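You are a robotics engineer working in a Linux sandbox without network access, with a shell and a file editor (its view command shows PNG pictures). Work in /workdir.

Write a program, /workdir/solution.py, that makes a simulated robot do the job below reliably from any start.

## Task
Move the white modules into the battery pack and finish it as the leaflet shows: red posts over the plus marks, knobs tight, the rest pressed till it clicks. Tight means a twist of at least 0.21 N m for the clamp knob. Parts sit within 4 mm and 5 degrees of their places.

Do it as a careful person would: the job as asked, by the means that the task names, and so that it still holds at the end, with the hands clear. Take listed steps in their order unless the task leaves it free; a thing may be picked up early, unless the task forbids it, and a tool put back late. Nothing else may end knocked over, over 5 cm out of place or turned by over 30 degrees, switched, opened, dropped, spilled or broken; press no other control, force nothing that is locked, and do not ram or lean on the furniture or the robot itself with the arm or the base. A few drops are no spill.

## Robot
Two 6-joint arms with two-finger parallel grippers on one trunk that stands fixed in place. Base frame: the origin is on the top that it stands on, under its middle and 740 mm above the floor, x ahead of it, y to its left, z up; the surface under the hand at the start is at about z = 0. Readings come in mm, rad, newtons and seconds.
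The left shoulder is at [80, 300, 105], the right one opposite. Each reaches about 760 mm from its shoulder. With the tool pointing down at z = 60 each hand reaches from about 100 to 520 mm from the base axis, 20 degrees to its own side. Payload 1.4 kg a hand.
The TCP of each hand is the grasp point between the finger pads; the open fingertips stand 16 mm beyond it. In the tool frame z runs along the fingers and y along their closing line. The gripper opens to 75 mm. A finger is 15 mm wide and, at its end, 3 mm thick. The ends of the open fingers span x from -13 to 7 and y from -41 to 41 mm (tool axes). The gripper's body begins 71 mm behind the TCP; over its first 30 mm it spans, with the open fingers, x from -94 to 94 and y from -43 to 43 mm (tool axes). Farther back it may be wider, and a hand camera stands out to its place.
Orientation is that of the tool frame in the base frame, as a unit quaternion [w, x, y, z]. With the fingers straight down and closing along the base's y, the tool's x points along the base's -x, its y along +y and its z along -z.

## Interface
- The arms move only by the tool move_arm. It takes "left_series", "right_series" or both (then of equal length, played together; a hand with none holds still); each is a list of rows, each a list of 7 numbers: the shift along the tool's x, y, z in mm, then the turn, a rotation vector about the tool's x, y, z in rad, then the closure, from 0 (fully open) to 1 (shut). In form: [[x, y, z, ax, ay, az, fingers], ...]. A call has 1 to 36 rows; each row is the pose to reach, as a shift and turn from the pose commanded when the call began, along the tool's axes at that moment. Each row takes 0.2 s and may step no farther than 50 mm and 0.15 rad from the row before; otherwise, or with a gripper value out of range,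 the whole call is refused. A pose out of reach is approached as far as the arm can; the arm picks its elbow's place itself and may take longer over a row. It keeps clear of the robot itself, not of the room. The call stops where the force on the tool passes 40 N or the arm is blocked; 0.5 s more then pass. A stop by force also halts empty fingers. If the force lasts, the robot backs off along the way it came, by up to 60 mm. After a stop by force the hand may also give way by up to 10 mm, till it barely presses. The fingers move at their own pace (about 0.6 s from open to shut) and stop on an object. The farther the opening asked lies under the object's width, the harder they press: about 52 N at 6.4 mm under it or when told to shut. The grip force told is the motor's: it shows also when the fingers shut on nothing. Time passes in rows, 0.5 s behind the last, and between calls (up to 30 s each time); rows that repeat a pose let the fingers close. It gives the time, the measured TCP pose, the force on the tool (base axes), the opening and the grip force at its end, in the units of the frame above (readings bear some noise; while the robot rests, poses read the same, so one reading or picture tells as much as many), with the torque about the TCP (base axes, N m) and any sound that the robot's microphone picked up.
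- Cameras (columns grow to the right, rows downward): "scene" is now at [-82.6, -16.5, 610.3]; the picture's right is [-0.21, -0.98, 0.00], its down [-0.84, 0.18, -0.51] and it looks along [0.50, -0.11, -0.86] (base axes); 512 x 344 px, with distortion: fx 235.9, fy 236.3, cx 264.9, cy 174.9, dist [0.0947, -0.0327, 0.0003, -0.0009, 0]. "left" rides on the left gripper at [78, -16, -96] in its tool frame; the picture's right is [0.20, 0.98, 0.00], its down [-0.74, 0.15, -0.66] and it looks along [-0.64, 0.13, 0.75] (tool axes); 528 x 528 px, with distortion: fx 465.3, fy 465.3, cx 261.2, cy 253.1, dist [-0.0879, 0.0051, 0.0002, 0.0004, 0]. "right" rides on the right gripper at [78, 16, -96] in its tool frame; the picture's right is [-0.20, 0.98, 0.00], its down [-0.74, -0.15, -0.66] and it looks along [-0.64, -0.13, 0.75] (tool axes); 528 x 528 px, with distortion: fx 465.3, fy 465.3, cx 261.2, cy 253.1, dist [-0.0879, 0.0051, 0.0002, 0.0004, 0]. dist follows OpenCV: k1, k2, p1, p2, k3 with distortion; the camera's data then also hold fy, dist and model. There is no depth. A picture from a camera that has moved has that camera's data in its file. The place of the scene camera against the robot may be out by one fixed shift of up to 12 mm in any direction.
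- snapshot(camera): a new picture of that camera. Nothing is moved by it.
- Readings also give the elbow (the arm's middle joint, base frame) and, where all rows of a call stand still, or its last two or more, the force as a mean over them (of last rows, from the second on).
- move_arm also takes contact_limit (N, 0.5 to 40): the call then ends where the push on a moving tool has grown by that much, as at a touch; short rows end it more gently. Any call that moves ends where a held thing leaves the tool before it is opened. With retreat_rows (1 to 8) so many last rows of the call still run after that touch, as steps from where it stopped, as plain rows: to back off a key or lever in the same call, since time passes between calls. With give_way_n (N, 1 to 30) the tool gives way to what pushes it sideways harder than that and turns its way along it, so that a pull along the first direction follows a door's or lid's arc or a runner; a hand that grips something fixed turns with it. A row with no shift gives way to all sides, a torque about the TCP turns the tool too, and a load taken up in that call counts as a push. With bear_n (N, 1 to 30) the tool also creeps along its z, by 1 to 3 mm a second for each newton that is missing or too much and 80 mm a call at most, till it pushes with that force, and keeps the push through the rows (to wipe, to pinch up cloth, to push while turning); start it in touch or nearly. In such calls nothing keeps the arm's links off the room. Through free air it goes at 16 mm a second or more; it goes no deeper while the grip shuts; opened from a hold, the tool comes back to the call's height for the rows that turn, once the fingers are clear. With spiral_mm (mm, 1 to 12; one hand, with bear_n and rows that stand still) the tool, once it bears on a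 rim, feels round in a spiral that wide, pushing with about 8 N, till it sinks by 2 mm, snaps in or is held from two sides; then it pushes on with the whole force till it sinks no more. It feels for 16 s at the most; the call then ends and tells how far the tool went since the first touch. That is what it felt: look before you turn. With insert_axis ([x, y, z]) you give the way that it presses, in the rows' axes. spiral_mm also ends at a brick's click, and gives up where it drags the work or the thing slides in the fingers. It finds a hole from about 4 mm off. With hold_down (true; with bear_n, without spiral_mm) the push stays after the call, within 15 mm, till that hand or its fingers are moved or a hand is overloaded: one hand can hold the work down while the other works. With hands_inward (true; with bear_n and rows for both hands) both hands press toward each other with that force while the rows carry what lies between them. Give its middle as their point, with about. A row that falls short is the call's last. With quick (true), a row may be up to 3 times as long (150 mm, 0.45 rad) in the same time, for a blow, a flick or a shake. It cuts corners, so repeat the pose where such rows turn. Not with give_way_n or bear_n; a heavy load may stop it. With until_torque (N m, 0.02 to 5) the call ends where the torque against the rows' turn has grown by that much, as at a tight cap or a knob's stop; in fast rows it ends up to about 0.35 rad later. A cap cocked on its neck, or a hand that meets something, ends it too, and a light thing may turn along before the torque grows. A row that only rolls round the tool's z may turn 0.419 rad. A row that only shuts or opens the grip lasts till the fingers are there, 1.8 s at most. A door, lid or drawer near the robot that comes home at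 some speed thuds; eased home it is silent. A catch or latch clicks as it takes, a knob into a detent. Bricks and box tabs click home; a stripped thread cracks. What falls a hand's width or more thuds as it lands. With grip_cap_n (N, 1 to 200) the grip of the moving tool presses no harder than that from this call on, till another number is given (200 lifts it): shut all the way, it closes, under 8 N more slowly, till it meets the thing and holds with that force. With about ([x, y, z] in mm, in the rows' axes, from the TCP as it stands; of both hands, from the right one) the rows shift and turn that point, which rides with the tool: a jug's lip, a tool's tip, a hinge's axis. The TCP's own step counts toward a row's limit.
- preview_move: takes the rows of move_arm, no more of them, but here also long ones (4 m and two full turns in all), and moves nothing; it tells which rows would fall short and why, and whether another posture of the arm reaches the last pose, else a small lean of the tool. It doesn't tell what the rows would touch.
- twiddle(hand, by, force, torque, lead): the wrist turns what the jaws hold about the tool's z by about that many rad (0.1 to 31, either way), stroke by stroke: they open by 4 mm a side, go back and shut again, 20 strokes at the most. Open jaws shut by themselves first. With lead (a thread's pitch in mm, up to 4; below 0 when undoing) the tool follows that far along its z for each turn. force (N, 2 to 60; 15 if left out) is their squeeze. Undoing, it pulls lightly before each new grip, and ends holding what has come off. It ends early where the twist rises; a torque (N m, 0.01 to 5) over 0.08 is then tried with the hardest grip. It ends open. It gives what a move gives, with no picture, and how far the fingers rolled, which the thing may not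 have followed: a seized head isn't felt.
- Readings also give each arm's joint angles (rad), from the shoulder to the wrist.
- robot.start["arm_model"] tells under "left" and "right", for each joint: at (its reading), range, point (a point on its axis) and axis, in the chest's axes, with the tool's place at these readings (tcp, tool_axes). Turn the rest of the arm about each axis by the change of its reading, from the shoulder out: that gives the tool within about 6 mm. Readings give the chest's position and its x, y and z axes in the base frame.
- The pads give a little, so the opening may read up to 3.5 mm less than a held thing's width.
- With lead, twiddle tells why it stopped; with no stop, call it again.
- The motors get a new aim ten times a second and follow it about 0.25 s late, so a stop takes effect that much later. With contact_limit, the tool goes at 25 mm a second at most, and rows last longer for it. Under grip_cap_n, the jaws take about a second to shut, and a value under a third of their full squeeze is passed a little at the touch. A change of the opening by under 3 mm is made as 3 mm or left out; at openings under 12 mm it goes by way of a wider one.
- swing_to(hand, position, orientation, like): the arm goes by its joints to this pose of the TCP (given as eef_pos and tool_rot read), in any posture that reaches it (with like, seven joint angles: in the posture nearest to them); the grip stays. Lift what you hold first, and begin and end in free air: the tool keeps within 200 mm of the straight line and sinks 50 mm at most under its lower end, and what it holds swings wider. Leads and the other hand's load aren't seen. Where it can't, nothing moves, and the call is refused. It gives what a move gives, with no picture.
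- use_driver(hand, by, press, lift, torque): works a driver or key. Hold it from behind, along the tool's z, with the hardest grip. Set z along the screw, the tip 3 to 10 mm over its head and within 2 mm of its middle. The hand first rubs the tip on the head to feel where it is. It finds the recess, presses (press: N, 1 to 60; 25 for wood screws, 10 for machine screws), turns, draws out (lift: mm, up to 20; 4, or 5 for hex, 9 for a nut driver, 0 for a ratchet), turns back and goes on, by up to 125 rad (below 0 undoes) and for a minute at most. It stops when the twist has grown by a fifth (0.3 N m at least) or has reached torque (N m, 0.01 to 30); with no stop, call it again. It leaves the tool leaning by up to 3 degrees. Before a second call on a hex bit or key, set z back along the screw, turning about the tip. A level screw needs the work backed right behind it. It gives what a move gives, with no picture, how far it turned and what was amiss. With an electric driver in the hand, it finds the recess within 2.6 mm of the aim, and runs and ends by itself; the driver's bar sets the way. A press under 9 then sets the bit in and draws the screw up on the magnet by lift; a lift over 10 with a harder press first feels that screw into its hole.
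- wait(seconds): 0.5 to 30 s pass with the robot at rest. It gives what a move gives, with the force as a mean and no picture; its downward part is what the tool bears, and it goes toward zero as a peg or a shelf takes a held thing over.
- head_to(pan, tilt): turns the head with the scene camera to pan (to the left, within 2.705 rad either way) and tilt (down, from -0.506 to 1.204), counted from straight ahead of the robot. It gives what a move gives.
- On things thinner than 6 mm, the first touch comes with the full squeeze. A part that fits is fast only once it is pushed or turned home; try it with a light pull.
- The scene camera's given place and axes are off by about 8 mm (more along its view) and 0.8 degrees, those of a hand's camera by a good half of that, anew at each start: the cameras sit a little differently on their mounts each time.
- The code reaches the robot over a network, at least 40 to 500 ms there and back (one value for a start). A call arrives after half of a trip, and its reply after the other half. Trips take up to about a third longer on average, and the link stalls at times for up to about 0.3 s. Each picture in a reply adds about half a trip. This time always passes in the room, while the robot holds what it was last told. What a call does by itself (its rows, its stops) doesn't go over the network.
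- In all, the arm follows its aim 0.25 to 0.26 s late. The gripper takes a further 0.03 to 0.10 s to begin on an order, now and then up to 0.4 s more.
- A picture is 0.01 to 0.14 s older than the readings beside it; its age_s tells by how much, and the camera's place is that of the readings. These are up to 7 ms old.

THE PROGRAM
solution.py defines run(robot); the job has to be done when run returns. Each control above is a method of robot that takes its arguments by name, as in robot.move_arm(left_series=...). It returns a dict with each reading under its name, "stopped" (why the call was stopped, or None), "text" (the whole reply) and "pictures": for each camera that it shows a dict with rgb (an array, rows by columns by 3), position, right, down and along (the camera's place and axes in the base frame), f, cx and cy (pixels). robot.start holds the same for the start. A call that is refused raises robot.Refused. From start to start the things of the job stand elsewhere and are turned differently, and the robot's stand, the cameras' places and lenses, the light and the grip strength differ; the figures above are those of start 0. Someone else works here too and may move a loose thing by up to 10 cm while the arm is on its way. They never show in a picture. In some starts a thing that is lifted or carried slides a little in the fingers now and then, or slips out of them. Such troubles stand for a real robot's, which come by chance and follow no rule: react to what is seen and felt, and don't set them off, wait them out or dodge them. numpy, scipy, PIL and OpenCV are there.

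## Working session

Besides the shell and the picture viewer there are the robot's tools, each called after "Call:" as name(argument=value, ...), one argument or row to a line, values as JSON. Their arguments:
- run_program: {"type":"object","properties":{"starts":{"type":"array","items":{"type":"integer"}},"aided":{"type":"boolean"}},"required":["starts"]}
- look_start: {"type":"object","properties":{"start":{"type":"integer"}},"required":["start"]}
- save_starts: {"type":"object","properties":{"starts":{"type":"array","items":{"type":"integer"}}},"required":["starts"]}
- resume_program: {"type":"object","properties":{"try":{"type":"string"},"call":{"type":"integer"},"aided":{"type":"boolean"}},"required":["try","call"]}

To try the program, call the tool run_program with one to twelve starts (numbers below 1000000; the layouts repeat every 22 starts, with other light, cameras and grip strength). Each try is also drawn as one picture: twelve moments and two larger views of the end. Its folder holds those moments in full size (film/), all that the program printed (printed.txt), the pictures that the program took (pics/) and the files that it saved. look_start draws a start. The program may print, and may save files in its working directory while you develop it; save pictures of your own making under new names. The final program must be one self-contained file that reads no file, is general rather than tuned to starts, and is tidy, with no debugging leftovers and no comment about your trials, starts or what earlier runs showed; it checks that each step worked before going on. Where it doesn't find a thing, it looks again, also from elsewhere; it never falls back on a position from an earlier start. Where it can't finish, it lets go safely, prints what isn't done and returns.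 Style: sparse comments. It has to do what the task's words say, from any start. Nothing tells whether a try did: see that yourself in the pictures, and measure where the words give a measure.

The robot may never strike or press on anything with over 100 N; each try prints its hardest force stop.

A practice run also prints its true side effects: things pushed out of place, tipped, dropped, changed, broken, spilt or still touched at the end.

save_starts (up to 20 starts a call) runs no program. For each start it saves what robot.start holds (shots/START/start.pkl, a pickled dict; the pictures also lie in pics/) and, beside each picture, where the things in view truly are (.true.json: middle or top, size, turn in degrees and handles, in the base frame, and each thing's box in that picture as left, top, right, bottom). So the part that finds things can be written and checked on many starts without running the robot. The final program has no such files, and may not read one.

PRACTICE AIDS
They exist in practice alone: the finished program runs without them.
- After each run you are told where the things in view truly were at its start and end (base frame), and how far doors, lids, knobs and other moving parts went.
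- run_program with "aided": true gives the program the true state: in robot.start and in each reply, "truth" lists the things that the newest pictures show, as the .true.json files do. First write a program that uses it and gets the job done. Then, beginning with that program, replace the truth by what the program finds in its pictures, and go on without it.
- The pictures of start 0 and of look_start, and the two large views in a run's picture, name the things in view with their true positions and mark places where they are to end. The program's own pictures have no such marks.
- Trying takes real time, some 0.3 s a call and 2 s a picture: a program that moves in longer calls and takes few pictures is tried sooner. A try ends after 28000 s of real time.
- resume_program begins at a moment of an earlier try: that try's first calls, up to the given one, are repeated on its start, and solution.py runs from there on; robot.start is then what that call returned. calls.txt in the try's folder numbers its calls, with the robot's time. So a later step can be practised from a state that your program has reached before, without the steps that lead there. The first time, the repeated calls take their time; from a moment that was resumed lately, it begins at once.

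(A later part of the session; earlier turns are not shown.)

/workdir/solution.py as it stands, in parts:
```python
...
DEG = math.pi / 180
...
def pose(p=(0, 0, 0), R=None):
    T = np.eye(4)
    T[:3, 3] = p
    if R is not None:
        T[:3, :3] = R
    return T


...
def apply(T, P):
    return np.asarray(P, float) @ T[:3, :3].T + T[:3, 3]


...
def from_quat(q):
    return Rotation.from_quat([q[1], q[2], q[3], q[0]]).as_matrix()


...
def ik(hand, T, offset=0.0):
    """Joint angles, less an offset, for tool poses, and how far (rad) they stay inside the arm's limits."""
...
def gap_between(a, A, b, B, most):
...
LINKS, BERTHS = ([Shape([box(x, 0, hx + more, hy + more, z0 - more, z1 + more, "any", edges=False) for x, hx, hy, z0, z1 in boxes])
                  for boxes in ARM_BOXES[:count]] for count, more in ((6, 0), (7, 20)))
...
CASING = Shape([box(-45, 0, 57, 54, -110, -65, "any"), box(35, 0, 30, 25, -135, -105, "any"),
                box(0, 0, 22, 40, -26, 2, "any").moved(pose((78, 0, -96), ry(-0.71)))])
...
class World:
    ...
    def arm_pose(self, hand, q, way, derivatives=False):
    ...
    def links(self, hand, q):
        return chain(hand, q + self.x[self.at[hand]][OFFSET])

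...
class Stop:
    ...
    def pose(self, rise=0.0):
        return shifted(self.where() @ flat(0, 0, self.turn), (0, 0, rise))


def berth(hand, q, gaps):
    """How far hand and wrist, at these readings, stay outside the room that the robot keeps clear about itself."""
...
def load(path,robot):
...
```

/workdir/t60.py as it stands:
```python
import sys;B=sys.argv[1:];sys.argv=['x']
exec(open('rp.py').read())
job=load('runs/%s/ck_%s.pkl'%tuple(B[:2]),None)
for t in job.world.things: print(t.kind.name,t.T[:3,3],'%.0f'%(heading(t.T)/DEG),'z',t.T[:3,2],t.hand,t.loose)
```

```bash
cd /workdir && for s in 89 103 94 98; do echo == $s; awk '/pick service plug/{f=1} f' runs/036_start$s/dbg.txt | cut -c1-200 | grep -v "press" | head -50; done
```

```text
== 89
679 pick service plug left lean 10 gap 49 [299.  293.2  14.6] 
682 stand votes 0.72
684 stand votes 0.79
688 at grasp [0.0 0.6 0.1 | -0.3 0.0 -0.0] gap 41.2 42.1
690 ---
690 put service plug None lean 9 [106.6 123.3  12.9]
695 over [-0.2 -5.2 -0.2 | -0.2 0.3 0.1] down [-1.3 2.0 -3.4 | -0.6 -0.0 0.3] []
698 ---
698 costs [8.1]
700 pick service plug right lean 48 gap 62 [106.1 126.9  12.9] 
703 stand votes 0.95
703 sees True 0.66 [0.1 -0.2 2.6 | 8.6 4.7 -0.1]
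705 stand votes 1.03
707 TROUBLE the fingers do not get round the service plug
708 ---
708 costs [13.2]
710 pick service plug left lean 3 gap 56 [106.4 126.5  15.1] 
718 at grasp [-0.2 0.2 0.5 | -0.0 -0.1 0.2] gap 41.2 42.1
720 ---
720 put service plug None lean 7 [320.  256.9  12.9]
725 over [-0.6 -5.3 0.5 | -0.1 0.1 -0.0] down [1.5 1.8 -0.5 | -0.1 -0.0 -0.7] []
728 ---
728 costs [8.1]
730 pick service plug right lean 48 gap 62 [318.5 257.4  12.9] 
733 stand votes 1.19
735 stand votes 1.18
735 sees True 0.64 [-2.7 0.4 3.1 | 10.2 0.0 0.3]
740 TROUBLE the fingers do not get round the service plug
741 ---
741 costs [13.1]
743 pick service plug left lean 4 gap 56 [316.4 256.8  15.8] 
752 at grasp [0.2 -0.3 1.2 | 0.2 0.2 0.2] gap 41.2 42.1
754 ---
754 put service plug None lean 7 [150.   -3.1  12.9]
759 over [-0.2 -5.6 1.4 | 0.3 -0.1 0.0] down [0.4 1.7 -2.1 | -0.5 -0.1 -0.1] []
762 ---
762 costs [8.1]
764 pick service plug right lean 48 gap 62 [149.6  -1.   12.9] 
767 stand votes 1.33
769 sees True 0.30 [-1.1 0.2 0.1 | 0.0 0.0 -0.2]
773 at grasp [-1.2 0.9 -0.7 | 0.0 -0.2 0.1] gap 41.2 42.1
775 load 0.44 [-0.5 -0.1 -3.0 | -0.1 -10.0 -0.4]
775 ---
775 put service plug None lean 38 [ 190.  -446.9   12.9]
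780 load 0.37 [-0.1 0.1 -0.1 | -0.1 -0.2 -0.0]
781 over [1.0 -7.0 -0.2 | -0.4 -0.1 -0.2] down [-1.4 0.6 1.9 | 0.3 -0.1 0.3] []
784 ---
784 costs [8.1]
784 pick service plug right lean 48 gap 62 [ 188.6 -444.9   12.9] 
788 sees True 0.29 [-0.2 -0.4 0.0 | 0.0 0.0 -0.1]
== 103
761 pick service plug left lean 40 gap 56 [504.2 671.7  14.8] MAKESHIFT [ 0. -3. 19.] 0
764 stand votes 1.99
771 at grasp [0.4 0.6 0.9 | -0.1 0.1 0.1] gap 41.2 42.1
773 ---
773 put service plug None lean 47 [146.6  23.3  12.9]
778 load 0.41 [-0.1 0.0 0.2 | -0.0 4.0 0.0]
779 over [0.3 -5.2 -0.7 | -3.9 0.1 0.0] down [-0.2 0.5 -0.9 | 0.2 0.2 0.0] []
782 ---
782 costs [8.1]
784 pick service plug right lean 48 gap 62 [146.3  24.2  12.9] 
787 sees True 0.54 [-0.0 0.1 5.3 | 7.3 4.1 -0.1]
789 sees True 0.31 [-0.3 0.5 -1.4 | -0.4 -0.2 0.0]
791 TROUBLE the fingers do not get round the service plug
792 ---
792 costs [12.8]
794 pick service plug left lean 4 gap 56 [146.6  24.1  15.7] 
802 at grasp [-0.7 0.1 -0.9 | 0.0 -0.2 0.1] gap 41.2 42.1
804 ---
804 put service plug None lean 7 [ 186.7 -103.4   12.9]
809 over [0.7 -6.1 -1.7 | -0.2 0.2 -0.2] down [-1.3 1.7 1.1 | 0.1 -0.1 0.5] []
812 ---
812 costs [8.1]
812 pick service plug left lean 48 gap 62 [ 187.1 -101.7   12.9] 
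815 sees True 0.61 [0.4 0.3 3.0 | -5.5 9.2 0.0]
819 TROUBLE the fingers do not get round the service plug
820 ---
820 costs [12.8]
820 pick service plug left lean 4 gap 56 [ 186.3 -101.5   16.1] 
828 at grasp [-0.6 -0.1 0.9 | 0.0 -0.2 0.3] gap 41.2 42.1
830 ---
830 put service plug None lean 7 [143.3 476.6  12.9]
836 over [-0.5 -5.4 0.1 | 0.1 0.2 0.2] down [-3.1 0.9 -0.2 | -0.3 -0.1 0.6] []
839 ---
839 costs [9.7]
839 pick service plug left lean 36 gap 68 [141.9 473.8  12.9] 
841 sees True 0.55 [1.0 -0.7 3.5 | -5.8 -8.4 -0.1]
845 TROUBLE the fingers do not get round the service plug
846 ---
846 costs [12.9]
846 pick service plug left lean 5 gap 56 [139.8 473.4  16.6] 
855 at grasp [-0.4 -0.3 -0.7 | 0.0 -0.2 -0.0] gap 41.2 42.1
857 ---
857 put service plug None lean 6 [313.3 -36.6  12.9]
863 over [-1.0 -6.1 -0.3 | 0.2 0.0 0.3] down [1.1 2.5 0.0 | -0.4 0.1 -0.4] []
866 ---
866 costs [8.1]
868 pick service plug right lean 48 gap 62 [312.7 -35.6  12.9] 
876 at grasp [0.4 0.0 1.6 | 0.2 -0.1 -0.1] gap 41.2 42.1
878 ---
878 put service plug None lean 40 [140. -70.   0.]
== 94
736 pick service plug left lean 3 gap 56 [411.3 479.5  15.7] 
739 stand votes 0.92
741 stand votes 1.05
746 at grasp [0.6 0.5 0.5 | -0.1 0.0 -0.1] gap 41.0 42.1
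748 ---
748 put service plug None lean 7 [420.  313.1  12.9]
753 over [-0.6 -6.9 0.0 | -0.0 -0.0 -0.1] down [-3.6 3.0 -0.9 | 0.0 0.1 0.9] []
756 ---
756 costs [8.3]
756 pick service plug left lean 36 gap 68 [416.4 312.3  12.9] 
758 sees True 0.57 [-0.1 2.8 2.2 | -10.4 0.5 -0.3]
762 TROUBLE the fingers do not get round the service plug
763 ---
763 costs [11.5]
763 pick service plug left lean 1 gap 52 [416.3 315.3  15.1] 
771 at grasp [0.4 -1.1 0.3 | 0.4 -0.3 0.2] gap 41.1 42.1
773 ---
773 put service plug None lean 11 [293.3 396.6  12.9]
778 over [-0.4 -4.4 0.7 | 0.0 -0.0 0.2] down [-0.5 2.4 0.0 | 0.2 0.3 -0.1] []
781 ---
781 costs [8.1]
781 pick service plug left lean 48 gap 62 [293.  396.2  12.9] 
783 sees True 0.68 [-0.3 0.1 2.7 | -4.8 -8.5 -0.1]
785 sees True 0.61 [-1.7 0.9 -1.8 | 0.1 0.2 0.0]
787 TROUBLE the fingers do not get round the service plug
788 ---
788 costs [11.6]
788 pick service plug left lean 9 gap 52 [291.9 398.5  14.3] 
797 at grasp [0.1 -0.0 -0.8 | 0.0 0.0 0.3] gap 41.2 42.1
799 ---
799 put service plug None lean 1 [420.  366.9  12.9]
805 over [0.2 -6.7 -0.4 | -0.6 0.0 0.1] down [3.8 3.5 1.2 | 0.1 0.0 -0.9] []
808 ---
808 costs [8.3]
808 pick service plug left lean 36 gap 68 [416.2 365.7  12.9] 
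810 sees True 0.61 [-0.2 0.4 3.6 | 8.3 -0.6 0.5]
814 TROUBLE the left arm is held up
815 ---
815 costs [11.5]
815 pick service plug left lean 4 gap 56 [416.5 361.8  15.9] 
818 stand votes 1.25
820 stand votes 1.30
823 at grasp [0.3 1.0 -1.3 | 0.1 -0.1 -0.0] gap 41.1 42.1
825 ---
825 put service plug None lean 6 [306.6 483.3  12.9]
830 over [0.8 -5.6 -0.1 | 0.2 -0.0 -0.0] down [3.7 3.0 -1.2 | -0.4 -0.0 -0.8] []
833 ---
833 costs [8.3]
833 pick service plug left lean 36 gap 68 [302.8 482.5  12.9] 
836 sees True 0.61 [-1.0 -0.5 4.2 | 7.9 5.2 2.2]
== 98
700 pick service plug left lean 29 gap 49 [574.4 314.8  11.3] 
707 at grasp [0.2 0.2 0.4 | 0.0 -0.2 0.1] gap 41.0 42.1
709 ---
709 put service plug None lean 30 [450.  233.2  12.9]
714 over [0.0 -5.7 0.2 | -0.2 0.0 -0.1] down [-0.3 1.7 -1.0 | 0.0 0.1 0.3] []
717 ---
717 costs [5.6]
717 pick service plug left lean 48 gap 62 [449.7 232.1  12.9] 
720 sees True 0.67 [-0.2 -0.2 2.2 | -8.1 0.0 -0.5]
727 TROUBLE the fingers do not get round the service plug
728 ---
728 costs [10.7]
728 pick service plug left lean 4 gap 56 [449.4 235.3  16. ] 
731 stand votes 1.40
736 at grasp [-1.0 0.2 0.4 | -0.1 -0.4 0.1] gap 41.0 42.1
738 ---
738 put service plug None lean 7 [410.  366.9  12.9]
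744 over [0.2 -5.3 0.4 | 0.3 0.3 0.1] down [1.9 1.8 1.3 | -0.1 0.2 -0.4] []
747 ---
747 costs [5.7]
747 pick service plug left lean 48 gap 62 [408.1 365.6  12.9] 
750 stand votes 1.53
750 sees True 0.61 [-0.6 -0.7 2.8 | 9.9 0.2 -0.1]
752 stand votes 1.62
757 TROUBLE the fingers do not get round the service plug
758 ---
758 costs [10.7]
758 pick service plug left lean 10 gap 56 [408.  364.8  15.9] 
766 at grasp [-0.8 0.2 -0.1 | 0.1 0.0 0.2] gap 41.0 42.1
768 ---
768 put service plug None lean 1 [166.6 493.3  12.9]
773 over [0.2 -5.5 -0.5 | -0.1 0.0 0.0] down [0.7 2.0 1.7 | 0.5 -0.2 -0.3] []
776 ---
776 costs [5.6]
776 pick service plug left lean 48 gap 62 [166.9 491.5  12.9] 
779 sees True 0.45 [-1.4 -1.3 2.4 | 8.5 5.1 -0.1]
786 TROUBLE the fingers do not get round the service plug
787 ---
787 costs [10.8]
787 pick service plug left lean 10 gap 56 [166.5 489.6  15.5] 
790 stand votes 1.70
792 stand votes 1.76
795 at grasp [-0.6 -0.5 -0.3 | 0.1 0.1 0.2] gap 41.0 42.1
797 ---
797 put service plug None lean 1 [503.4 203.3  12.9]
802 over [1.7 -3.3 -0.5 | 0.0 -0.0 -0.3] down [1.2 1.6 1.0 | 0.1 -0.0 -0.4] []
805 ---
805 costs [5.6]
805 pick service plug left lean 48 gap 62 [501.9 203.   12.9] 
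808 stand votes 1.97
```

```bash
cd /workdir && cat src/c_models.py
```

```text
# The robot. A finger, in the tool's frame: height, least and greatest x, inner and outer face.

FINGER = ((16.0, -5.7, 6.0, 0.0, 2.9), (-11.4, -30.3, 6.2, 0.85, 7.7), (-52.0, -53.5, 6.3, 2.0, 24.5),
          (-71.0, -94.0, 8.0, 2.0, 25.0))
ARM_BOXES = ([(5, 46, 44, -105, 35)], [(0, 32, 38, -30, 295)], [(-25, 58, 40, -36, 110), (-55, 34, 34, 110, 278)],
             [(0, 38, 38, -30, 105)], [(0, 36, 36, -30, 30)], [(0, 36, 36, 0, 70)], [(0, 98, 66, -125, -66), (-20, 30, 42, -66, 16)])
LINKS, BERTHS = ([Shape([box(x, 0, hx + more, hy + more, z0 - more, z1 + more, "any", edges=False) for x, hx, hy, z0, z1 in boxes])
                  for boxes in ARM_BOXES[:count]] for count, more in ((6, 0), (7, 20)))
TRUNK = Shape([turned(0, 0, ((58, 0), (58, 14)), "any", edges=False), box(0, 0, 36, 36, 0, 40, "any", edges=False),
               Solid([oblong(x - 26, x + 26, -26, 26, z) for x, z in ((0, 0), (-160, 560))], "any", edges=False)] +
              [box(60, y, 40, hy, 0, z, "any", edges=False) for y in (-300, 300) for hy, z in ((104, 5), (40, 60))])
CASING = Shape([box(-45, 0, 57, 54, -110, -65, "any"), box(35, 0, 30, 25, -135, -105, "any"),
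                box(0, 0, 22, 40, -26, 2, "any").moved(pose((78, 0, -96), ry(-0.71)))])

# The room that the robot itself keeps clear: balls about the hand (centre, radius), and rods (ends, radius).
FINGER_BALLS = np.array([(3, 8, 12, 6), (-26, 9, -40, 16)], float)
HAND_BALLS = np.array([(x, s * y, z, r) for x, y, z, r in ((-9, 43, -52, 26), (-70, 42, -60, 28)) for s in (-1, 1)] +
                      [(-44, 0, -95, 38), (-45, 0, -135, 36), (-50, 0, -176, 43), (88, -19, -109, 17), (72, -14, -111, 18)], float)
FIXED_RODS = [((32, 0, 33), (-248, 0, 557), 23), ((0, 0, 0), (-160, 0, 560), 26), ((-14, 0, -39), (1, 0, 29), 51)] + \
    [((64, y - 83, 35), (64, y + 83, 35), 35) for y in (-300, 300)]
SHOULDER_RODS = [((-3, 0, -7), (-3, 0, 37), 46), ((0, 0, 0), (0, 0, UPPER), 31)]
PARKED_RADIUS, WRIST_RADIUS = 60.0, 76.0


def finger_solids(gap):
    solids = []
    for s in (-1, 1):
        rings = [oblong(x0, x1, *sorted((s * (gap / 2 + i), s * (gap / 2 + o))), z) for z, x0, x1, i, o in FINGER]
        solids += [Solid(rings[k:k + 2], "dark", rims=False, ribs=False, edges=k < 2) for k in range(3)]
    return solids


@functools.lru_cache(32)
def fingers_shape(gap):
    return Shape(finger_solids(gap))


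@functools.lru_cache(8)
def gripper_shape(gap):
    return Shape([box(-42, 0, 54, 75, -100, -63, "dark", edges=False)] + finger_solids(gap))


# The parts, upright, with the origin in the middle of the foot.

BAY, POST, STUD, FLOOR = 66.0, 43.0, 160.0, 10.0
BOTH = (-1, 1)


def ramp(x0, x1, y0, y1, z0, z1, bevel, inset, colour):
    rings = [oblong(x0, x1, y0, y1, z0), oblong(x0, x1, y0, y1, z1 - bevel),
             oblong(*(np.array([x0, x1, y0, y1]) + bevel * np.array(inset)), z1)]
    return Solid(rings, colour)


def chassis_solids():
    solids = [box(0, -24, 175.6, 89.5, FLOOR - 0.1, FLOOR, "steel"), box(0, -24, 175, 89, 0, FLOOR - 0.2, "any", edges=False)]
    for s in BOTH:
        solids += [ramp(-146.0, 146.0, 58.5, 65.5, FLOOR, 27.5, 2.0, (0, 0, 1, 0), "dark"),
                   ramp(139.7, 146.8, -58.5, 58.5, FLOOR, 38.0, 2.0, (1, 0, 0, 0), "dark"),
                   turned(STUD, 0, ((6, FLOOR), (6, 67)), "shiny"), turned(STUD, 0, ((3, 67), (3, 83), (2, 84)), "shiny")]
        solids += [ramp(k * BAY - 7.25, k * BAY + 7.25, 48.4, 59.0, FLOOR, 28.0, 2.5, (1, -1, 1, 0), "dark") for k in range(-2, 3)]
        solids += [mark((k - 1.5) * BAY, 36, 11, 2.75, FLOOR, "dark" if k % 2 else "red") for k in range(4)]
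        solids += [mark((k - 1.5) * BAY, 36, 2.75, 11, FLOOR, "red") for k in (0, 2)]
        if s < 0:
            for solid in solids[2:]:
                solid.moved(flat(0, 0, math.pi))
    return solids + socket(-75, -94, 25.55, 9.57, 5, FLOOR, 21.2, "dark") + socket(75, -94, 20.55, 12.55, 5, FLOOR, 21.2, "orange")


def module_solids():
    solids = [Solid([oblong(-25 + i, 25 - i, -58 + i, 58 - i, z, 0.8) for z, i in ((0, 1.5), (5, 0.3))], "dark", False, False),
              pillow(0, 0, 25, 58, 4.5, 57, "white", 1.5)]
    for s, colour in ((1, "red"), (-1, "dark")):
        solids += [mark(0, s * 43.3, 21, 11.2, 57, colour), turned(0, s * POST, ((9, 57), (9, 59.5)), colour, n=12),
                   turned(0, s * POST, ((4, 59.5), (4, 70.3), (2.5, 72)), "copper", n=12, rims=False)]
    return solids


def spacer_solids(ribbed=True):
    ribs = [box(0, k * 11.2, 6.7, 2.46, 0, 55.2, "dark", bulk=k % 2 == 0) for k in range(-4, 5) if ribbed]
    return [box(0, 0, 4.55 if ribbed else 6.7, 47.2, 0, 55.2, "dark"), box(0, 0, 6.7, 11, 55.2, 82.1, "dark", 1.5)] + ribs


def frame_solids():
    return [solid for s in BOTH for solid in (box(0, s * 21, 144, 6, 0, 8, "brass"), box(s * 160, 0, 16, 27, 0, 8, "brass"),
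                                              dot(s * STUD, 0, 4.1, 8, "any"))]


def knob_solids():
    return [turned(0, 0, ((7.5, 0), (7.5, 16)), "any"), turned(0, 0, ((15.1, 16), (15.1, 30)), "sky", n=10), dot(0, 0, 3.45, 30, "any")]


def link_solids():
    return [pillow(0, 0, 44, 9.9, 0, 18, "orange", 1.3)] + [dot(s * BAY / 2, 0, 6.1, 18, "dark") for s in BOTH]


def cap_solids(colour):
    return [turned(0, 0, ((10, 0), (10, 19), (8, 21)), colour)]


def monitor_solids():
    return [box(0, 0, 20, 4, 0, 11, "dark"), pillow(0, 0, 28.2, 10.9, 9.3, 49.2, "green", 2.2),
            mark(0, 31.2, 23, 8.2, 10.9, "shiny").moved(pose(R=rx(math.pi / 2)))]


def plug_solids():
    return [box(0, 0, 15, 7, 0, 11, "dark"), pillow(0, 0, 21.05, 12.9, 9.4, 27.4, "orange", 2.2), box(0, 0, 12, 5.7, 27, 41, "orange"),
            pillow(0, 0, 24, 8.4, 39.5, 53.7, "orange", 3.5)]


def stand_solids():
    return [box(0, 0, 84.2, 26, 0, 4, "steel")] + socket(-44, 0, 26.5, 10.5, 5, 4, 16, "steel") + \
        socket(44, 0, 21.6, 13.5, 5, 4, 16, "steel")


def rack_solids():
    return [box(0, 0, 105, 40, 0, 6, "steel")] + [box(k * 44 + s * 9.9, 0, 1.7, 30, 6, 21.6, "shiny") for k in range(-2, 3) for s in BOTH]


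def rest_solids():
    return [box(s * 100, 0, 6, 36, 0, 14, "steel") for s in BOTH] + [box(0, 0, 100, 8, 0, 4, "steel")]


def leaflet_solids():
    return [Solid([oblong(-218, 218, -2, 170, 0), oblong(-218, 218, 105, 170, 280)], "any", edges=False)]


def lying(shape, R):
    """The pose in which a shape, turned by R, rests on the table with its middle over the origin."""
    middle = R @ shape.middle
    return pose((-middle[0], -middle[1], -(shape.corners @ R[2]).min()), R)


class Grasp:
    """A pose of the tool in a part's frame. With a skew, the fingers come at entry and turn the part as they shut."""

    def __init__(self, T, width, cost=0.0, skew=0.0, axis=(0, 0, 1), overlap=25.0):
        self.T, self.width, self.cost = T, width, cost
        pads = pose(apply(T, (0, 0, 10)))
        self.entry = pads @ pose(R=rot(skew * np.array(axis))) @ inv(pads) @ T
        self.span = width / math.cos(skew) + overlap * abs(math.tan(skew))


def pinches(point, across, width, leans, toward=(0, 0, -1), cost=0.0):
    """Grasps that close along across, with the ends of the pads on point, coming in along toward, leant by these degrees."""
    grasps = []
    for y in (unit(across), -unit(across)):
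        for lean in leans:
            z = rot(y * lean * DEG) @ toward
            grasps.append(Grasp(pose(point - 10 * z, np.column_stack([np.cross(y, z), y, z])), width, cost))
    return grasps


def fan(most, step):
    return np.arange(-most, most + step / 2, step)


def all_round(z, width, count, first, leans, y=0.0, cost=0.0):
    turns = (first + np.arange(count) / count) * math.pi
    return [g for a in turns for g in pinches((0, y, z), (math.cos(a), math.sin(a), 0), width, leans, cost=cost)]


X, Y, Z = np.eye(3)


def frame_grasps():
    """Those near the middle, from which the camera sees a hole, cost least."""
    grasps = [g for x in fan(66, 22) for a in fan(32, 8) for g in pinches((x, 0, 7.3 + abs(a) / 12), Y, 54, [a], cost=abs(x) / 45)]
    for grasp in grasps:
        holes = apply(inv(grasp.T), [(s * STUD, 0, 8) for s in BOTH]) - (78, 0, -96)
        grasp.cost += 2.5 * (np.min(holes[:, 0] / holes[:, 2]) < -1.65)
    return grasps


def steep(points, across, width, least, most, toward=(0, 0, -1)):
    leans = np.outer(BOTH, np.arange(least, most + 1, 7)).ravel()
    return [g for point in points for g in pinches(point, across, width, leans, toward, 0.5)]


class Kind:
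    def __init__(self, name, solids, count, colour, anchor, period, rests=((0, 0),), mass=0.0, grasps=(), makeshifts=(),
                 falls=(), rightings=(), handles=()):
        """colour, anchor: a patch by which it is spotted; period: of its symmetry about z; rests: its turns about x and y;
        makeshifts, handles: grasps that only serve to carry it or to draw it to a better place;
        falls, rightings: its rests and grasps once it has fallen over."""
        self.name, self.shape, self.count, self.mass = name, Shape(solids), count, mass
        self.colour, self.anchor, self.period = colour, np.array(anchor, float), period * DEG
        self.rests, self.falls = ([lying(self.shape, rx(a * DEG) @ ry(b * DEG)) for a, b in group] for group in (rests, falls))
        self.grasps, self.makeshifts, self.rightings, self.handles = (
            [g for g in group if gap_between(fingers_shape(round(g.width) + 2), g.T, self.shape, np.eye(4), 1) > -0.4]
            for group in (grasps, makeshifts, rightings, handles))

    def has_fallen(self, T):
        return all(T[2, :3] @ rest[2, :3] < 0.95 for rest in self.rests)


CHASSIS = Kind("chassis", chassis_solids(), 1, "orange", (75, -94, 20), 360)
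MODULE = Kind("module", module_solids(), 4, "red", (0, 43, 57), 360, mass=0.42, grasps=pinches((0, 0, 41), X, 50, fan(50, 10)),
              makeshifts=[g for y in fan(40, 20) for g in pinches((0, y, 43), X, 50, fan(60, 10), cost=abs(y) / 30)],
              handles=[g for s in BOTH for g in all_round(68.5, 8, 12, 0, (-56, -48, -40, 40, 48, 56), s * POST, 3.0)])
SPACER = Kind("cooling spacer", spacer_solids(), 5, "dark", (0, 0, 50), 180, mass=0.04,
              grasps=pinches((0, 0, 70), X, 13.4, fan(40, 10)), makeshifts=steep([(0, 0, 70)], X, 13.4, 50, 60),
              falls=((0, 90),), rightings=steep([(3 * s, 0, 70) for s in BOTH], Y, 22, 34, 104))
FRAME = Kind("clamp frame", frame_solids(), 1, "brass", (0, 0, 8), 180, mass=0.15, grasps=frame_grasps())
KNOB = Kind("clamp knob", knob_solids(), 2, "sky", (0, 0, 26), 36, mass=0.02, grasps=all_round(26, 28.7, 5, 0.1, fan(36, 12)),
            makeshifts=all_round(25, 28.7, 5, 0.1, (-54, -45, 45, 54)),
            falls=((0, 90), (0, 65), (0, 180)), rightings=steep([(0, 0, 23)], Y, 28.7, 41, 174))
LINK = Kind("busbar link", link_solids(), 3, "orange", (0, 0, 14), 180, mass=0.04, grasps=pinches((0, 0, 15), Y, 19.8, fan(40, 10)),
            makeshifts=[g for x in fan(32, 16) for g in pinches((x, 0, 14), Y, 19.8, fan(60, 10), cost=abs(x) / 40)],
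            falls=((90, 0), (0, 90)),
            rightings=steep([(0, 2, 9)], Z, 18, 0, 56, -Y) + steep([(0, 0, 13)], Y, 19.8, 45, 60))
CAP_GRASPS = dict(mass=0.01, grasps=all_round(16, 20, 6, 0, fan(36, 12)), makeshifts=all_round(15, 20, 6, 0, (-52, -44, 44, 52)),
                  falls=((0, 90),), rightings=steep([(2 * s, 0, 14) for s in BOTH], Y, 20, 41, 104))
RED_CAP = Kind("red cap", cap_solids("red"), 1, "red", (0, 0, 14), 1, **CAP_GRASPS)
BLACK_CAP = Kind("black cap", cap_solids("dark"), 1, "dark", (0, 0, 12), 1, **CAP_GRASPS)
MONITOR = Kind("cell monitor", monitor_solids(), 1, "green", (0, 0, 30), 360, ((-90, 0), (90, 0), (0, 0)), mass=0.04,
               grasps=pinches((0, 0, 32), X, 56.4, fan(120, 6)) +
               [g for x in fan(16, 16) for g in pinches((x, 0, 41), Y, 21.8, fan(48, 8), cost=abs(x) / 12)],
               makeshifts=[g for s in BOTH for z in (20, 41) for g in pinches((0, -4 * s, z), X, 56.4, fan(60, 10), s * Y, 0.5)] +
               [g for s in BOTH for x in fan(12, 12) for g in pinches((x, -s, 24.6), Z, 49.2, fan(60, 10), s * Y, 1.0)],
               falls=((0, 90), (0, -90), (0, 180)),
               rightings=steep([(0, 0, 33)], Y, 21.8, 34, 174) + steep([(0, 0, 32)], X, 56.4, 126, 160))
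PLUG = Kind("service plug", plug_solids(), 1, "orange", (0, 0, 30), 180, ((-90, 0), (0, 0)), mass=0.04,
            grasps=pinches((0, 0, 20), X, 42.1, fan(120, 6)) + pinches((0, 0, 46.5), X, 47.5, fan(120, 6), cost=1.5) +
            pinches((0, 0, 46.5), Y, 16.8, fan(50, 10)),
            makeshifts=[g for s in BOTH for g in pinches((0, -2 * s, 26.8), Z, 53.7, fan(60, 10), s * Y, 1.0) +
                        pinches((0, -3 * s, 19), X, 42.1, fan(70, 7), s * Y, 0.5)],
            falls=((0, 85), (0, 180)),
            rightings=steep([(0, 0, 21)], Y, 25.8, 34, 174) + steep([(0, 0, 20)], X, 42.1, 126, 160))
STAND = Kind("plug stand", stand_solids(), 1, "steel", (0, 0, 4), 360)
RACK = Kind("spacer rack", rack_solids(), 1, "steel", (0, 0, 6), 180)
SLOTS = [pose((k * 44, 0, 6)) for k in range(-2, 3)]
FULL_RACK = Kind("full rack", rack_solids() + [s.moved(T) for T in SLOTS for s in spacer_solids(False)], 1, "dark", (0, 0, 45), 180)
REST = Kind("frame rest", rest_solids(), 1, "steel", (0, 0, 6), 180)
LEAFLET = Kind("leaflet", leaflet_solids(), 1, "white", (0, 0, 0), 360)
KINDS = (CHASSIS, FRAME, MODULE, LINK, PLUG, MONITOR, STAND, KNOB, RED_CAP, FULL_RACK, RACK, SPACER, REST, BLACK_CAP, LEAFLET)
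```

```bash
cd /workdir && cat pv.py; python pv.py 036_start93 580 665 6 0.5 2>&1 | tail -3
```

```text
import sys,cv2,numpy as np,os,glob
# pv.py RUNDIR-suffix a b [cols scale]
d='runs/'+sys.argv[1];a,b=int(sys.argv[2]),int(sys.argv[3])
cols=int(sys.argv[4]) if len(sys.argv)>4 else 3;scale=float(sys.argv[5]) if len(sys.argv)>5 else 0.8
P=sorted(glob.glob(d+'/pics/*.png'),key=lambda p:int(os.path.basename(p).split('_')[0]))
C=[int(l.split()[0]) for l in open(d+'/calls.txt') if 'snapshot' in l]
n=min(len(P),len(C));name=dict(zip(P[-n:],C[-n:]));P=[p for p in P if a<=name.get(p,-1)<=b]
ims=[]
for f in P:
    im=cv2.imread(f)
    if im.shape[0]==im.shape[1]: im=im[::-1,::-1].copy()
    im=(255*(im/255)**0.8).astype(np.uint8)
    im=cv2.resize(im,None,fx=scale,fy=scale,interpolation=cv2.INTER_CUBIC if scale>1 else cv2.INTER_AREA)
    cv2.putText(im,'%d %s'%(name[f],os.path.basename(f)[:-4]),(3,14),0,0.5,(0,255,255),1)
    ims.append(im)
H=max(i.shape[0] for i in ims);W=max(i.shape[1] for i in ims)
ims=[cv2.copyMakeBorder(i,0,H-i.shape[0],0,W-i.shape[1],cv2.BORDER_CONSTANT) for i in ims]
while len(ims)%cols: ims.append(np.zeros_like(ims[0]))
cv2.imwrite('v/m.png',np.vstack([np.hstack(ims[i:i+cols]) for i in range(0,len(ims),cols)]))
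```

View /workdir/v/m.png

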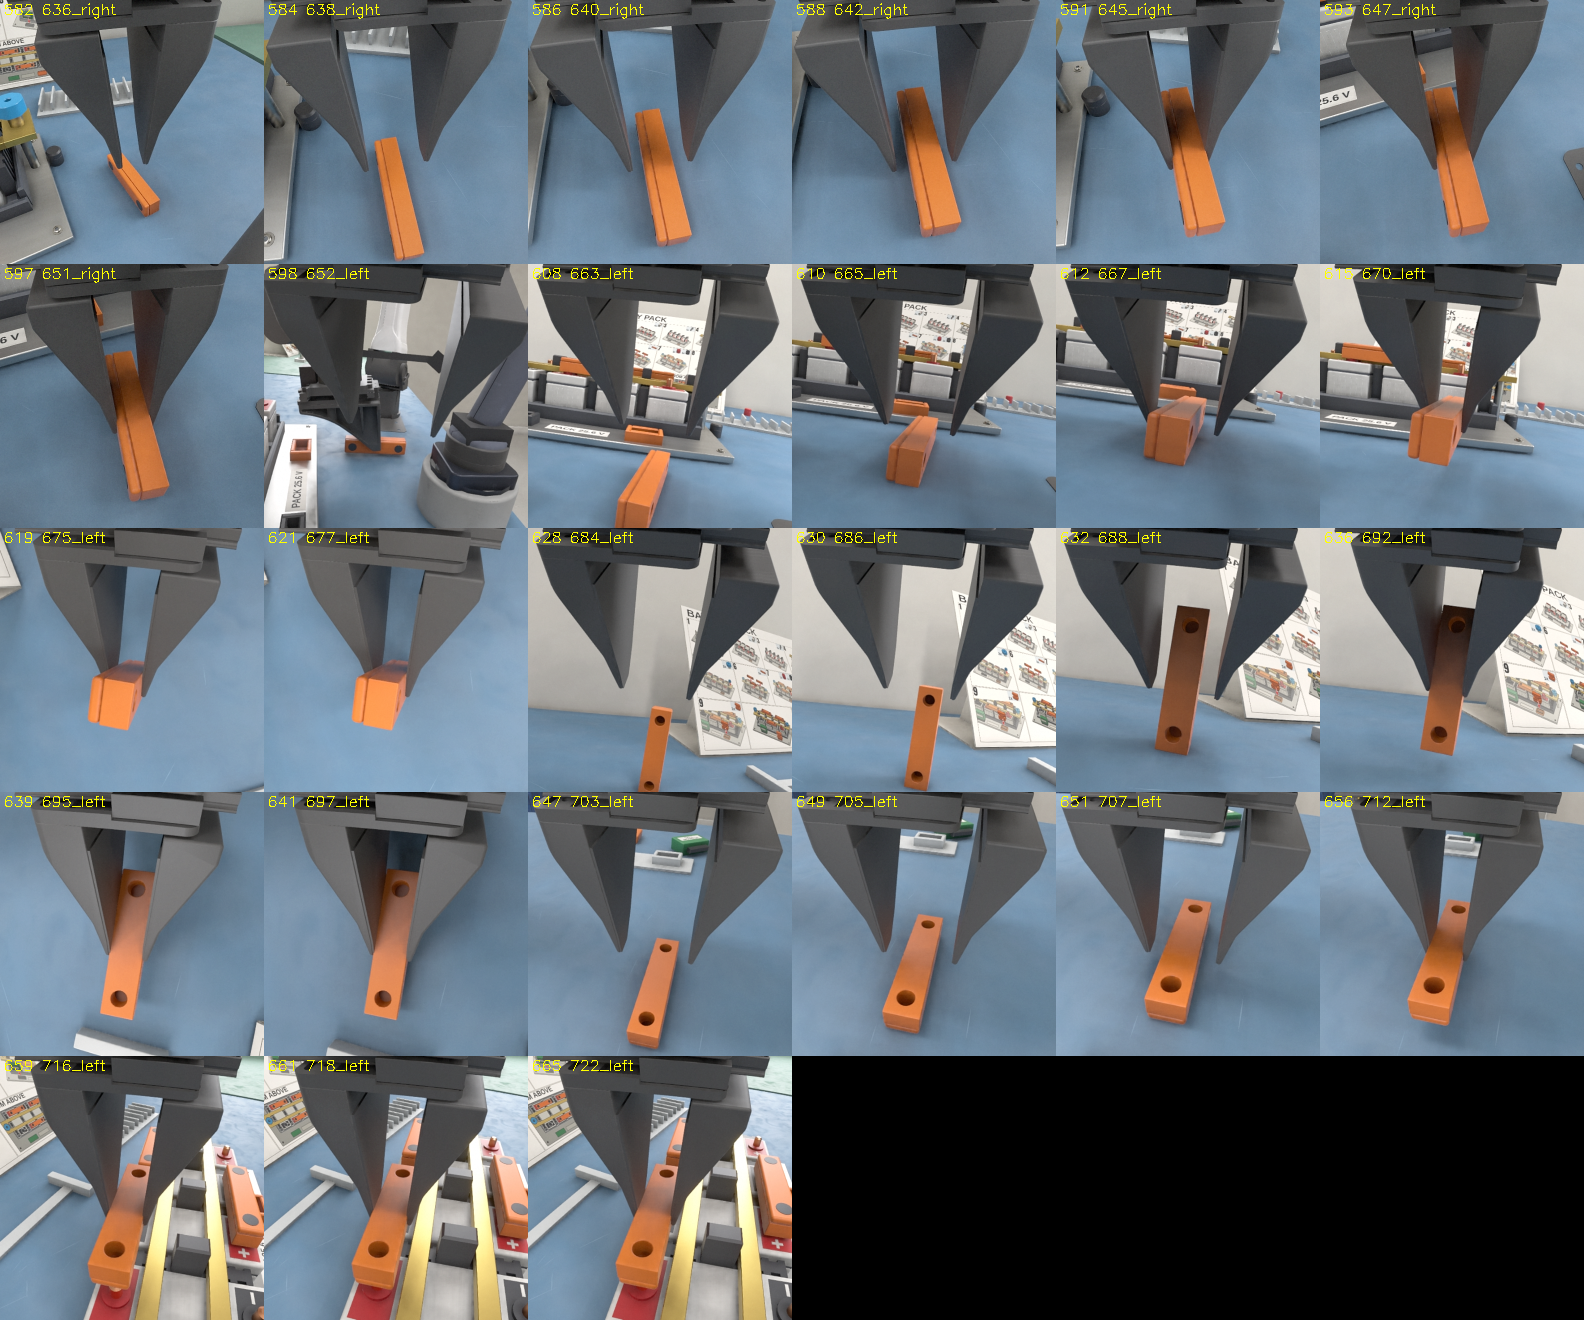

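```bash
cd /workdir && export OMP_NUM_THREADS=1 OPENBLAS_NUM_THREADS=1; cat t62.py; python t62.py 036_start93 556 568; python t60.py 036_start93 557; grep -c leant runs/03[456]*/dbg.txt; grep -h KEYS runs/03[456]*/dbg.txt | sed 's/^[0-9]* //; s/[0-9.]\+/N/g' | sort | uniq -c | sort -rn | head -20
```

```text
import sys,pickle,numpy as np
d='runs/'+sys.argv[1];C=pickle.load(open(d+'/log.pkl','rb'))[1]
for n in range(int(sys.argv[2]),int(sys.argv[3])+1):
    c=C[n-1];h=next((h for h in ('left','right') if h+'_series' in c[1] or c[1].get('hand')==h),None)
    if h: r=c[2];print(n,c[0],h,len(c[1].get(h+'_series',[])),r[h+'_eef_pos'],'F',r[h+'_contact_force'],'T',r[h+'_torque'],r[h+'_finger_gap'],r.get('heard',''),np.round(np.degrees(r[h+'_joint angles'])))
556 move_arm right 9 [229.9, -2.8, 130.7] F [0.1, -0.3, -0.3] T [-0.01, 0.03, -0.01] 40.3  [ 62.  15.   0.  85.  71.  84. -40.]
558 move_arm right 21 [190.3, -273.4, 66.9] F [0.4, 0.4, -0.1] T [-0.05, 0.02, -0.04] 34.0  [ 36.   4.   0. 127.  77. 103. -25.]
560 move_arm right 6 [189.6, -281.7, 42.2] F [0.4, 2.6, 2.8] T [-0.01, 0.04, 0.01] 34.0  [ 36.   3.   0. 133.  69. 104. -28.]
562 move_arm right 6 [189.6, -281.6, 41.8] F [0.0, 2.3, 2.6] T [0.02, -0.04, 0.01] 34.0  [ 35.   2.   0. 133.  69. 104. -28.]
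563 move_arm right 6 [189.4, -281.7, 41.5] F [0.1, 2.5, 2.7] T [-0.02, -0.03, 0.02] 34.0  [ 35.   2.   0. 133.  69. 104. -28.]
564 move_arm right 6 [189.4, -281.8, 41.4] F [-1.0, 1.9, 2.5] T [0.05, -0.02, 0.01] 34.0  [ 35.   2.   0. 133.  69. 104. -28.]
565 move_arm right 7 [193.7, -279.9, 29.7] F [-3.7, 3.8, 6.5] T [0.09, -0.05, -0.02] 34.4  [ 35.   1.   0. 136.  64. 104. -28.]
566 move_arm right 4 [194.7, -279.0, 30.2] F [-1.3, 0.3, 0.6] T [-0.01, 0.02, 0.01] 34.0  [ 36.   1.   0. 135.  64. 104. -28.]
567 move_arm right 10 [188.3, -285.0, 142.1] F [-1.4, 1.1, -0.3] T [-0.05, 0.0, -0.02] 34.0  [ 36. -30.   0. 125.  82. 105. -28.]
568 move_arm right 10 [182.7, -286.1, 66.1] F [0.1, -0.8, -1.0] T [0.04, -0.04, 0.05] 40.3  [ 32.  -8.   0. 132.  74. 100. -32.]
chassis [267.72   7.55  -0.21] -32 z [-0.  0.  1.] None False
module [248.82 104.66  10.63] -137 z [0. 0. 1.] None False
module [273.34 -24.69  10.73] -119 z [0. 0. 1.] None False
cooling spacer [244.2  136.7    8.89] 126 z [-0.    0.01  1.  ] None False
cooling spacer [255.16  71.62   8.82] 103 z [-0.  0.  1.] None False
cooling spacer [279.95 -57.8    9.1 ] 108 z [-0.    0.01  1.  ] None False
cooling spacer [267.73   6.71   8.89] 118 z [-0.    0.01  1.  ] None False
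cooling spacer [ 292.09 -122.67    9.2 ] 165 z [-0.  0.  1.] None False
spacer rack [ 449.8  -255.81   -0.14] 80 z [0. 0. 1.] None False
module [286.1  -89.33  10.82] 69 z [0. 0. 1.] None False
clamp frame [268.29   8.52  67.09] -93 z [0.01 0.   1.  ] None False
frame rest [437.92  65.29  -0.6 ] -133 z [-0.  0.  1.] None False
module [261.55  39.97  10.76] -129 z [ 0. -0.  1.] None False
black cap [ 261.11 -221.78   -0.04] -139 z [-0.  0.  1.] None True
leaflet [550. -24.   0.] 0 z [0. 0. 1.] None False
cell monitor [449.65 541.59  11.48] -141 z [-0.64  0.77 -0.  ] None True
service plug [279.68 588.49  12.97] 93 z [ 0.99  0.06 -0.12] None True
plug stand [359.9  488.45   0.11] 92 z [0. 0. 1.] None False
clamp knob [ 297.1  -149.12   76.58] -114 z [-0.  0.  1.] None False
clamp knob [237.9  164.68  75.7 ] 34 z [-0. -0.  1.] None False
busbar link [225.16  -0.39  71.01] 39 z [0. 0. 1.] None False
busbar link [ 173.86 -299.07   -0.  ] 131 z [-0.  0.  1.] None True
red cap [ 631.25 -293.61    0.16] -105 z [ 0. -0.  1.] None True
busbar link [321.95 -49.22  71.01] -140 z [0. 0. 1.] None False
runs/034_start46/dbg.txt:0
runs/034_start47/dbg.txt:0
runs/034_start48/dbg.txt:0
runs/034_start51/dbg.txt:0
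runs/034_start52/dbg.txt:0
runs/034_start53/dbg.txt:0
runs/035_start45/dbg.txt:0
runs/035_start57/dbg.txt:0
runs/035_start59/dbg.txt:0
runs/035_start62/dbg.txt:0
runs/035_start68/dbg.txt:2
runs/035_start80/dbg.txt:0
runs/036_start101/dbg.txt:0
runs/036_start103/dbg.txt:0
runs/036_start89/dbg.txt:0
runs/036_start93/dbg.txt:7
runs/036_start94/dbg.txt:0
runs/036_start98/dbg.txt:0
     99 KEYS {'heard': 'snap'}
     15 KEYS {'left hand out of reach, approached as far as the arm can': "row N (row N: the arm would meet the robot's body; short by N mm and N rad)"}
      7 KEYS {'the right forearm leant on something, up to N N': ''}
      5 KEYS {'right hand out of reach, approached as far as the arm can': "row N (row N: the arm would meet the robot's body; short by N mm and N rad)"}
      1 KEYS {'the left forearm leant on something, up to N N': ''}
      1 KEYS {'left hand out of reach, approached as far as the arm can': "row N (row N: the arm would meet the robot's body; short by N mm and N rad)", 'the left forearm leant on something, up to N N': ''}
      1 KEYS {'heard': 'thud'}
```

```bash
cd /workdir && grep -B8 -A6 "held up" runs/036_start94/dbg.txt | cut -c1-220; python pv.py 036_start93 555 575 4 0.7
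```

```text
322 at grasp [0.3 0.7 0.7 | -0.2 0.0 0.1] gap 28.5 28.7
324 ---
324 put clamp knob [-160.     0.    82.3] lean 0 [234.7 -33.6  82.4]
330 over [-0.1 0.5 5.0 | 0.2 0.0 0.1] down [0.1 0.2 0.3 | -0.1 0.1 0.1] []
333 thread -231.97889890050524 rise 0.06139784190648356
337 ---
337 costs [2.8]
338 pick clamp knob left lean 0 gap 49 [ 280.8 -163.8   -0.1] 
341 TROUBLE the left arm is held up
342 ---
342 costs [3.9]
344 pick clamp knob right lean 0 gap 49 [ 280.8 -163.8   -0.1] 
352 at grasp [0.6 -1.1 -0.7 | -0.2 0.1 0.1] gap 27.7 28.7
354 ---
354 put clamp knob None lean 0 [110. -50.   0.]
--
797 at grasp [0.1 -0.0 -0.8 | 0.0 0.0 0.3] gap 41.2 42.1
799 ---
799 put service plug None lean 1 [420.  366.9  12.9]
805 over [0.2 -6.7 -0.4 | -0.6 0.0 0.1] down [3.8 3.5 1.2 | 0.1 0.0 -0.9] []
808 ---
808 costs [8.3]
808 pick service plug left lean 36 gap 68 [416.2 365.7  12.9] 
810 sees True 0.61 [-0.2 0.4 3.6 | 8.3 -0.6 0.5]
814 TROUBLE the left arm is held up
815 ---
815 costs [11.5]
815 pick service plug left lean 4 gap 56 [416.5 361.8  15.9] 
818 stand votes 1.25
820 stand votes 1.30
823 at grasp [0.3 1.0 -1.3 | 0.1 -0.1 -0.0] gap 41.1 42.1
```

View /workdir/v/m.png

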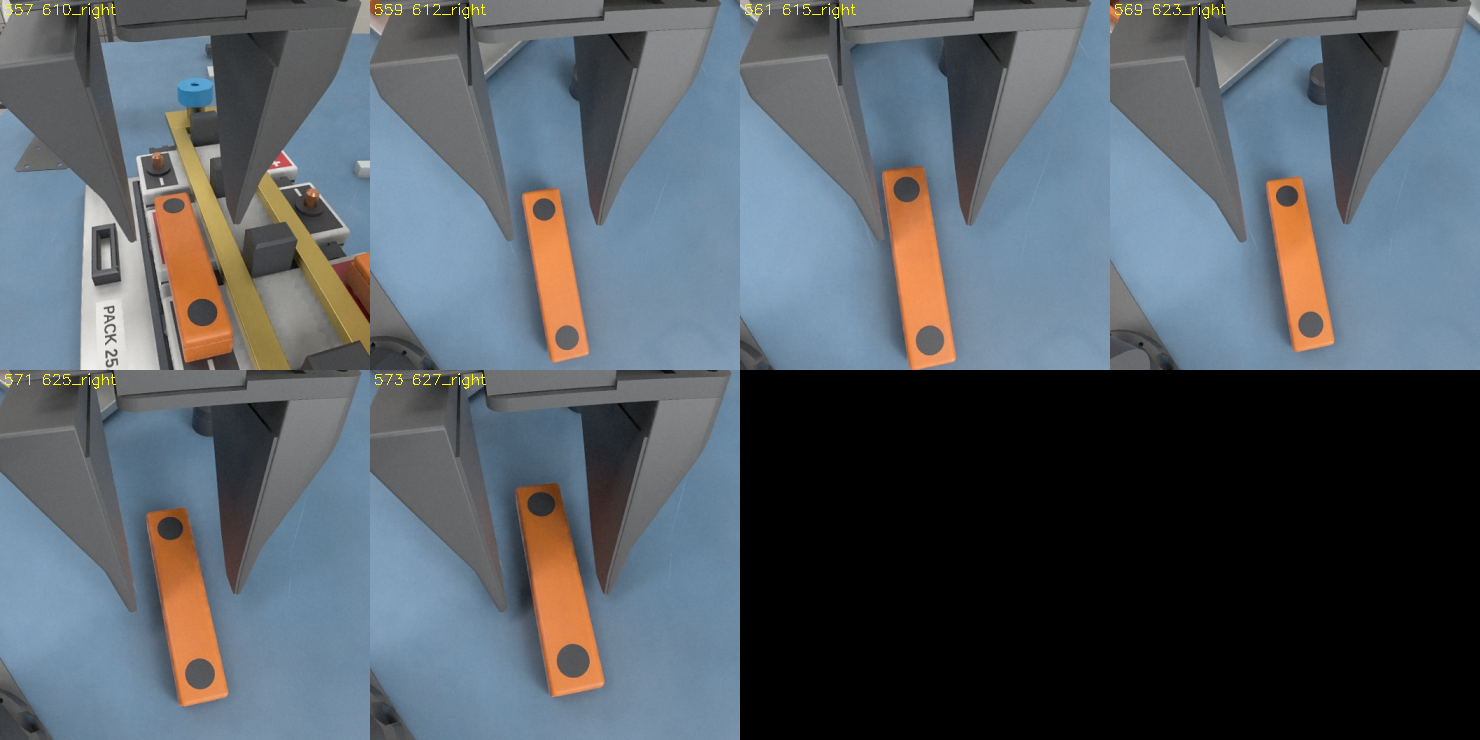

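```bash
cd /workdir && export OMP_NUM_THREADS=1 OPENBLAS_NUM_THREADS=1; cat t60.py; cat > t70.py <<'E'
import sys,pickle,numpy as np
from solution import *
import solution as S
d='runs/'+sys.argv[1];C=pickle.load(open(d+'/log.pkl','rb'))[1]
job=S.load(d+'/ck_%s.pkl'%sys.argv[2],None)
for n in map(int,sys.argv[3:]):
    c=C[n-1];h=next((h for h in ('left','right') if h+'_series' in c[1] or c[1].get('hand')==h),None)
    r=c[2];T=pose(r[h+'_eef_pos'],from_quat(r[h+'_tool_rot']));q=ik(h,T)[0]
    fr=job.world.links(h,q)
    print(n,h,'q',q/DEG,'tool',T[:3,3],T[:3,2],'berth',berth(h,q[None],r[h+'_finger_gap']))
    print('  frames',[F[:3,3] for F in fr])
    print('  text',r['text'][:600] if len(sys.argv)<6 else '')
    for k,(sh,F) in enumerate(zip(LINKS+[CASING],list(fr[:6])+[job.world.arm_pose(h,q,np.zeros(6))])):
        if k<2: continue
        gs=sorted([(gap_between(sh,F,t.shape,t.T,60),str(t)) for t in job.world.things if not t.hand]+[(apply(F,sh.hull)[:,2].min(),'table')])[:2]
        print('   link',k,gs)
E
python t70.py 036_start93 557 560 565; grep -B3 -A3 leant runs/035_start68/dbg.txt | cut -c1-250
```

```text
import sys;B=sys.argv[1:];sys.argv=['x']
exec(open('rp.py').read())
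job=load('runs/%s/ck_%s.pkl'%tuple(B[:2]),None)
for t in job.world.things: print(t.kind.name,t.T[:3,3],'%.0f'%(heading(t.T)/DEG),'z',t.T[:3,2],t.hand,t.loose)
560 right q [ 35.4   2.5 132.9  68.8  14.  -27.8] tool [ 189.6 -281.7   42.2] [-0.2 -0.4 -0.9] berth [30.9]
  frames [array([  60., -300.,  105.]), array([  76.3, -288.4,  105. ]), array([  86.8, -281. ,  368.7]), array([ 262.5, -156.4,  237.5]), array([ 236.9, -174.5,  170.4]), array([ 236.9, -174.5,  170.4]), array([ 185.1, -279.5,   44.4])]
  text t: 1343.0
left_eef_pos: [130.2, 622.8, 377.2]
left_tool_rot: [0.336, -0.563, 0.703, 0.275]
left_contact_force: [-0.3, 0.1, 1.2]
left_torque: [0.01, 0.03, 0.05]
left_finger_gap: 47.7
left_grasp_force: 0.0
left_joint angles: [-1.353, -0.051, 0.0, 0.993, 1.3, 1.578, -0.003]
left_elbow: [62.0, 307.0, 368.9]
right_eef_pos: [189.6, -281.7, 42.2]
right_tool_rot: [-0.2, -0.53, 0.813, -0.133]
right_contact_force: [0.4, 2.6, 2.8]
right_torque: [-0.01, 0.04, 0.01]
right_finger_gap: 34.0
right_grasp_force: 0.1
right_joint angles: [0.62, 0.044, 0.0, 2.321, 1.199, 1.815, -0.483]
right_elbow: [85.9, -281.8, 
   link 2 [(60, 'black cap'), (60, 'busbar link')]
   link 3 [(np.float64(27.34709678907741), 'clamp knob'), (np.float64(38.62406887913332), 'clamp frame')]
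   link 4 [(np.float64(26.675664845244697), 'clamp knob'), (np.float64(36.54632898688202), 'module')]
   link 5 [(np.float64(17.363961761664967), 'clamp frame'), (np.float64(19.109993580197873), 'clamp knob')]
   link 6 [(np.float64(5.865935330335873), 'clamp frame'), (np.float64(9.408576154989333), 'clamp knob')]
565 right q [ 35.4   1.  135.6  63.7  14.2 -28.4] tool [ 193.7 -279.9   29.7] [-0.1 -0.4 -0.9] berth [24.4]
  frames [array([  60., -300.,  105.]), array([  76.3, -288.4,  105. ]), array([  81.1, -285. ,  368.9]), array([ 254.7, -162. ,  233.4]), array([ 232.9, -177.4,  164.3]), array([ 232.9, -177.4,  164.3]), array([ 189.2, -277.8,   31.6])]
  text t: 1351.1
left_eef_pos: [130.2, 622.8, 377.3]
left_tool_rot: [0.336, -0.563, 0.703, 0.275]
left_contact_force: [1.0, -0.4, -0.1]
left_torque: [0.0, 0.0, 0.03]
left_finger_gap: 47.7
left_grasp_force: 0.1
left_joint angles: [-1.353, -0.051, 0.0, 0.993, 1.3, 1.578, -0.003]
left_elbow: [62.0, 307.0, 368.9]
right_eef_pos: [193.7, -279.9, 29.7]
right_tool_rot: [-0.167, -0.535, 0.818, -0.132]
right_contact_force: [-3.7, 3.8, 6.5]
right_torque: [0.09, -0.05, -0.02]
right_finger_gap: 34.4
right_grasp_force: 0.2
right_joint angles: [0.618, 0.019, 0.0, 2.365, 1.112, 1.817, -0.497]
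right_elbow: [79.9, -28
   link 2 [(60, 'black cap'), (60, 'busbar link')]
   link 3 [(np.float64(29.026107258159325), 'clamp knob'), (np.float64(36.2494168266912), 'clamp frame')]
   link 4 [(np.float64(28.975215419509276), 'clamp knob'), (np.float64(33.670449313648724), 'module')]
   link 5 [(np.float64(16.89257049837977), 'clamp frame'), (np.float64(19.6880911487393), 'clamp knob')]
   link 6 [(np.float64(3.0644157215636483), 'clamp frame'), (np.float64(8.558418208412562), 'clamp knob')]
717 put cell monitor None lean 49 [210.  70.   0.]
724 helper 0.69 [-0.2 -0.2 0.1 | -0.2 -0.1 -0.0]
725 over [-0.6 -2.1 4.4 | -0.0 -0.1 -0.1] down [-2.9 0.3 0.9 | 0.2 0.6 -0.1] []
729 KEYS {'left hand out of reach, approached as far as the arm can': "row 6 (row 6: the arm would meet the robot's body; short by 7.0 mm and 0.0 rad)", 'the left forearm leant on something, up to 10 N': ''}
730 KEYS {'the left forearm leant on something, up to 9 N': ''}
731 TROUBLE the left arm is held up
732 ---
732 costs [0.0]
```

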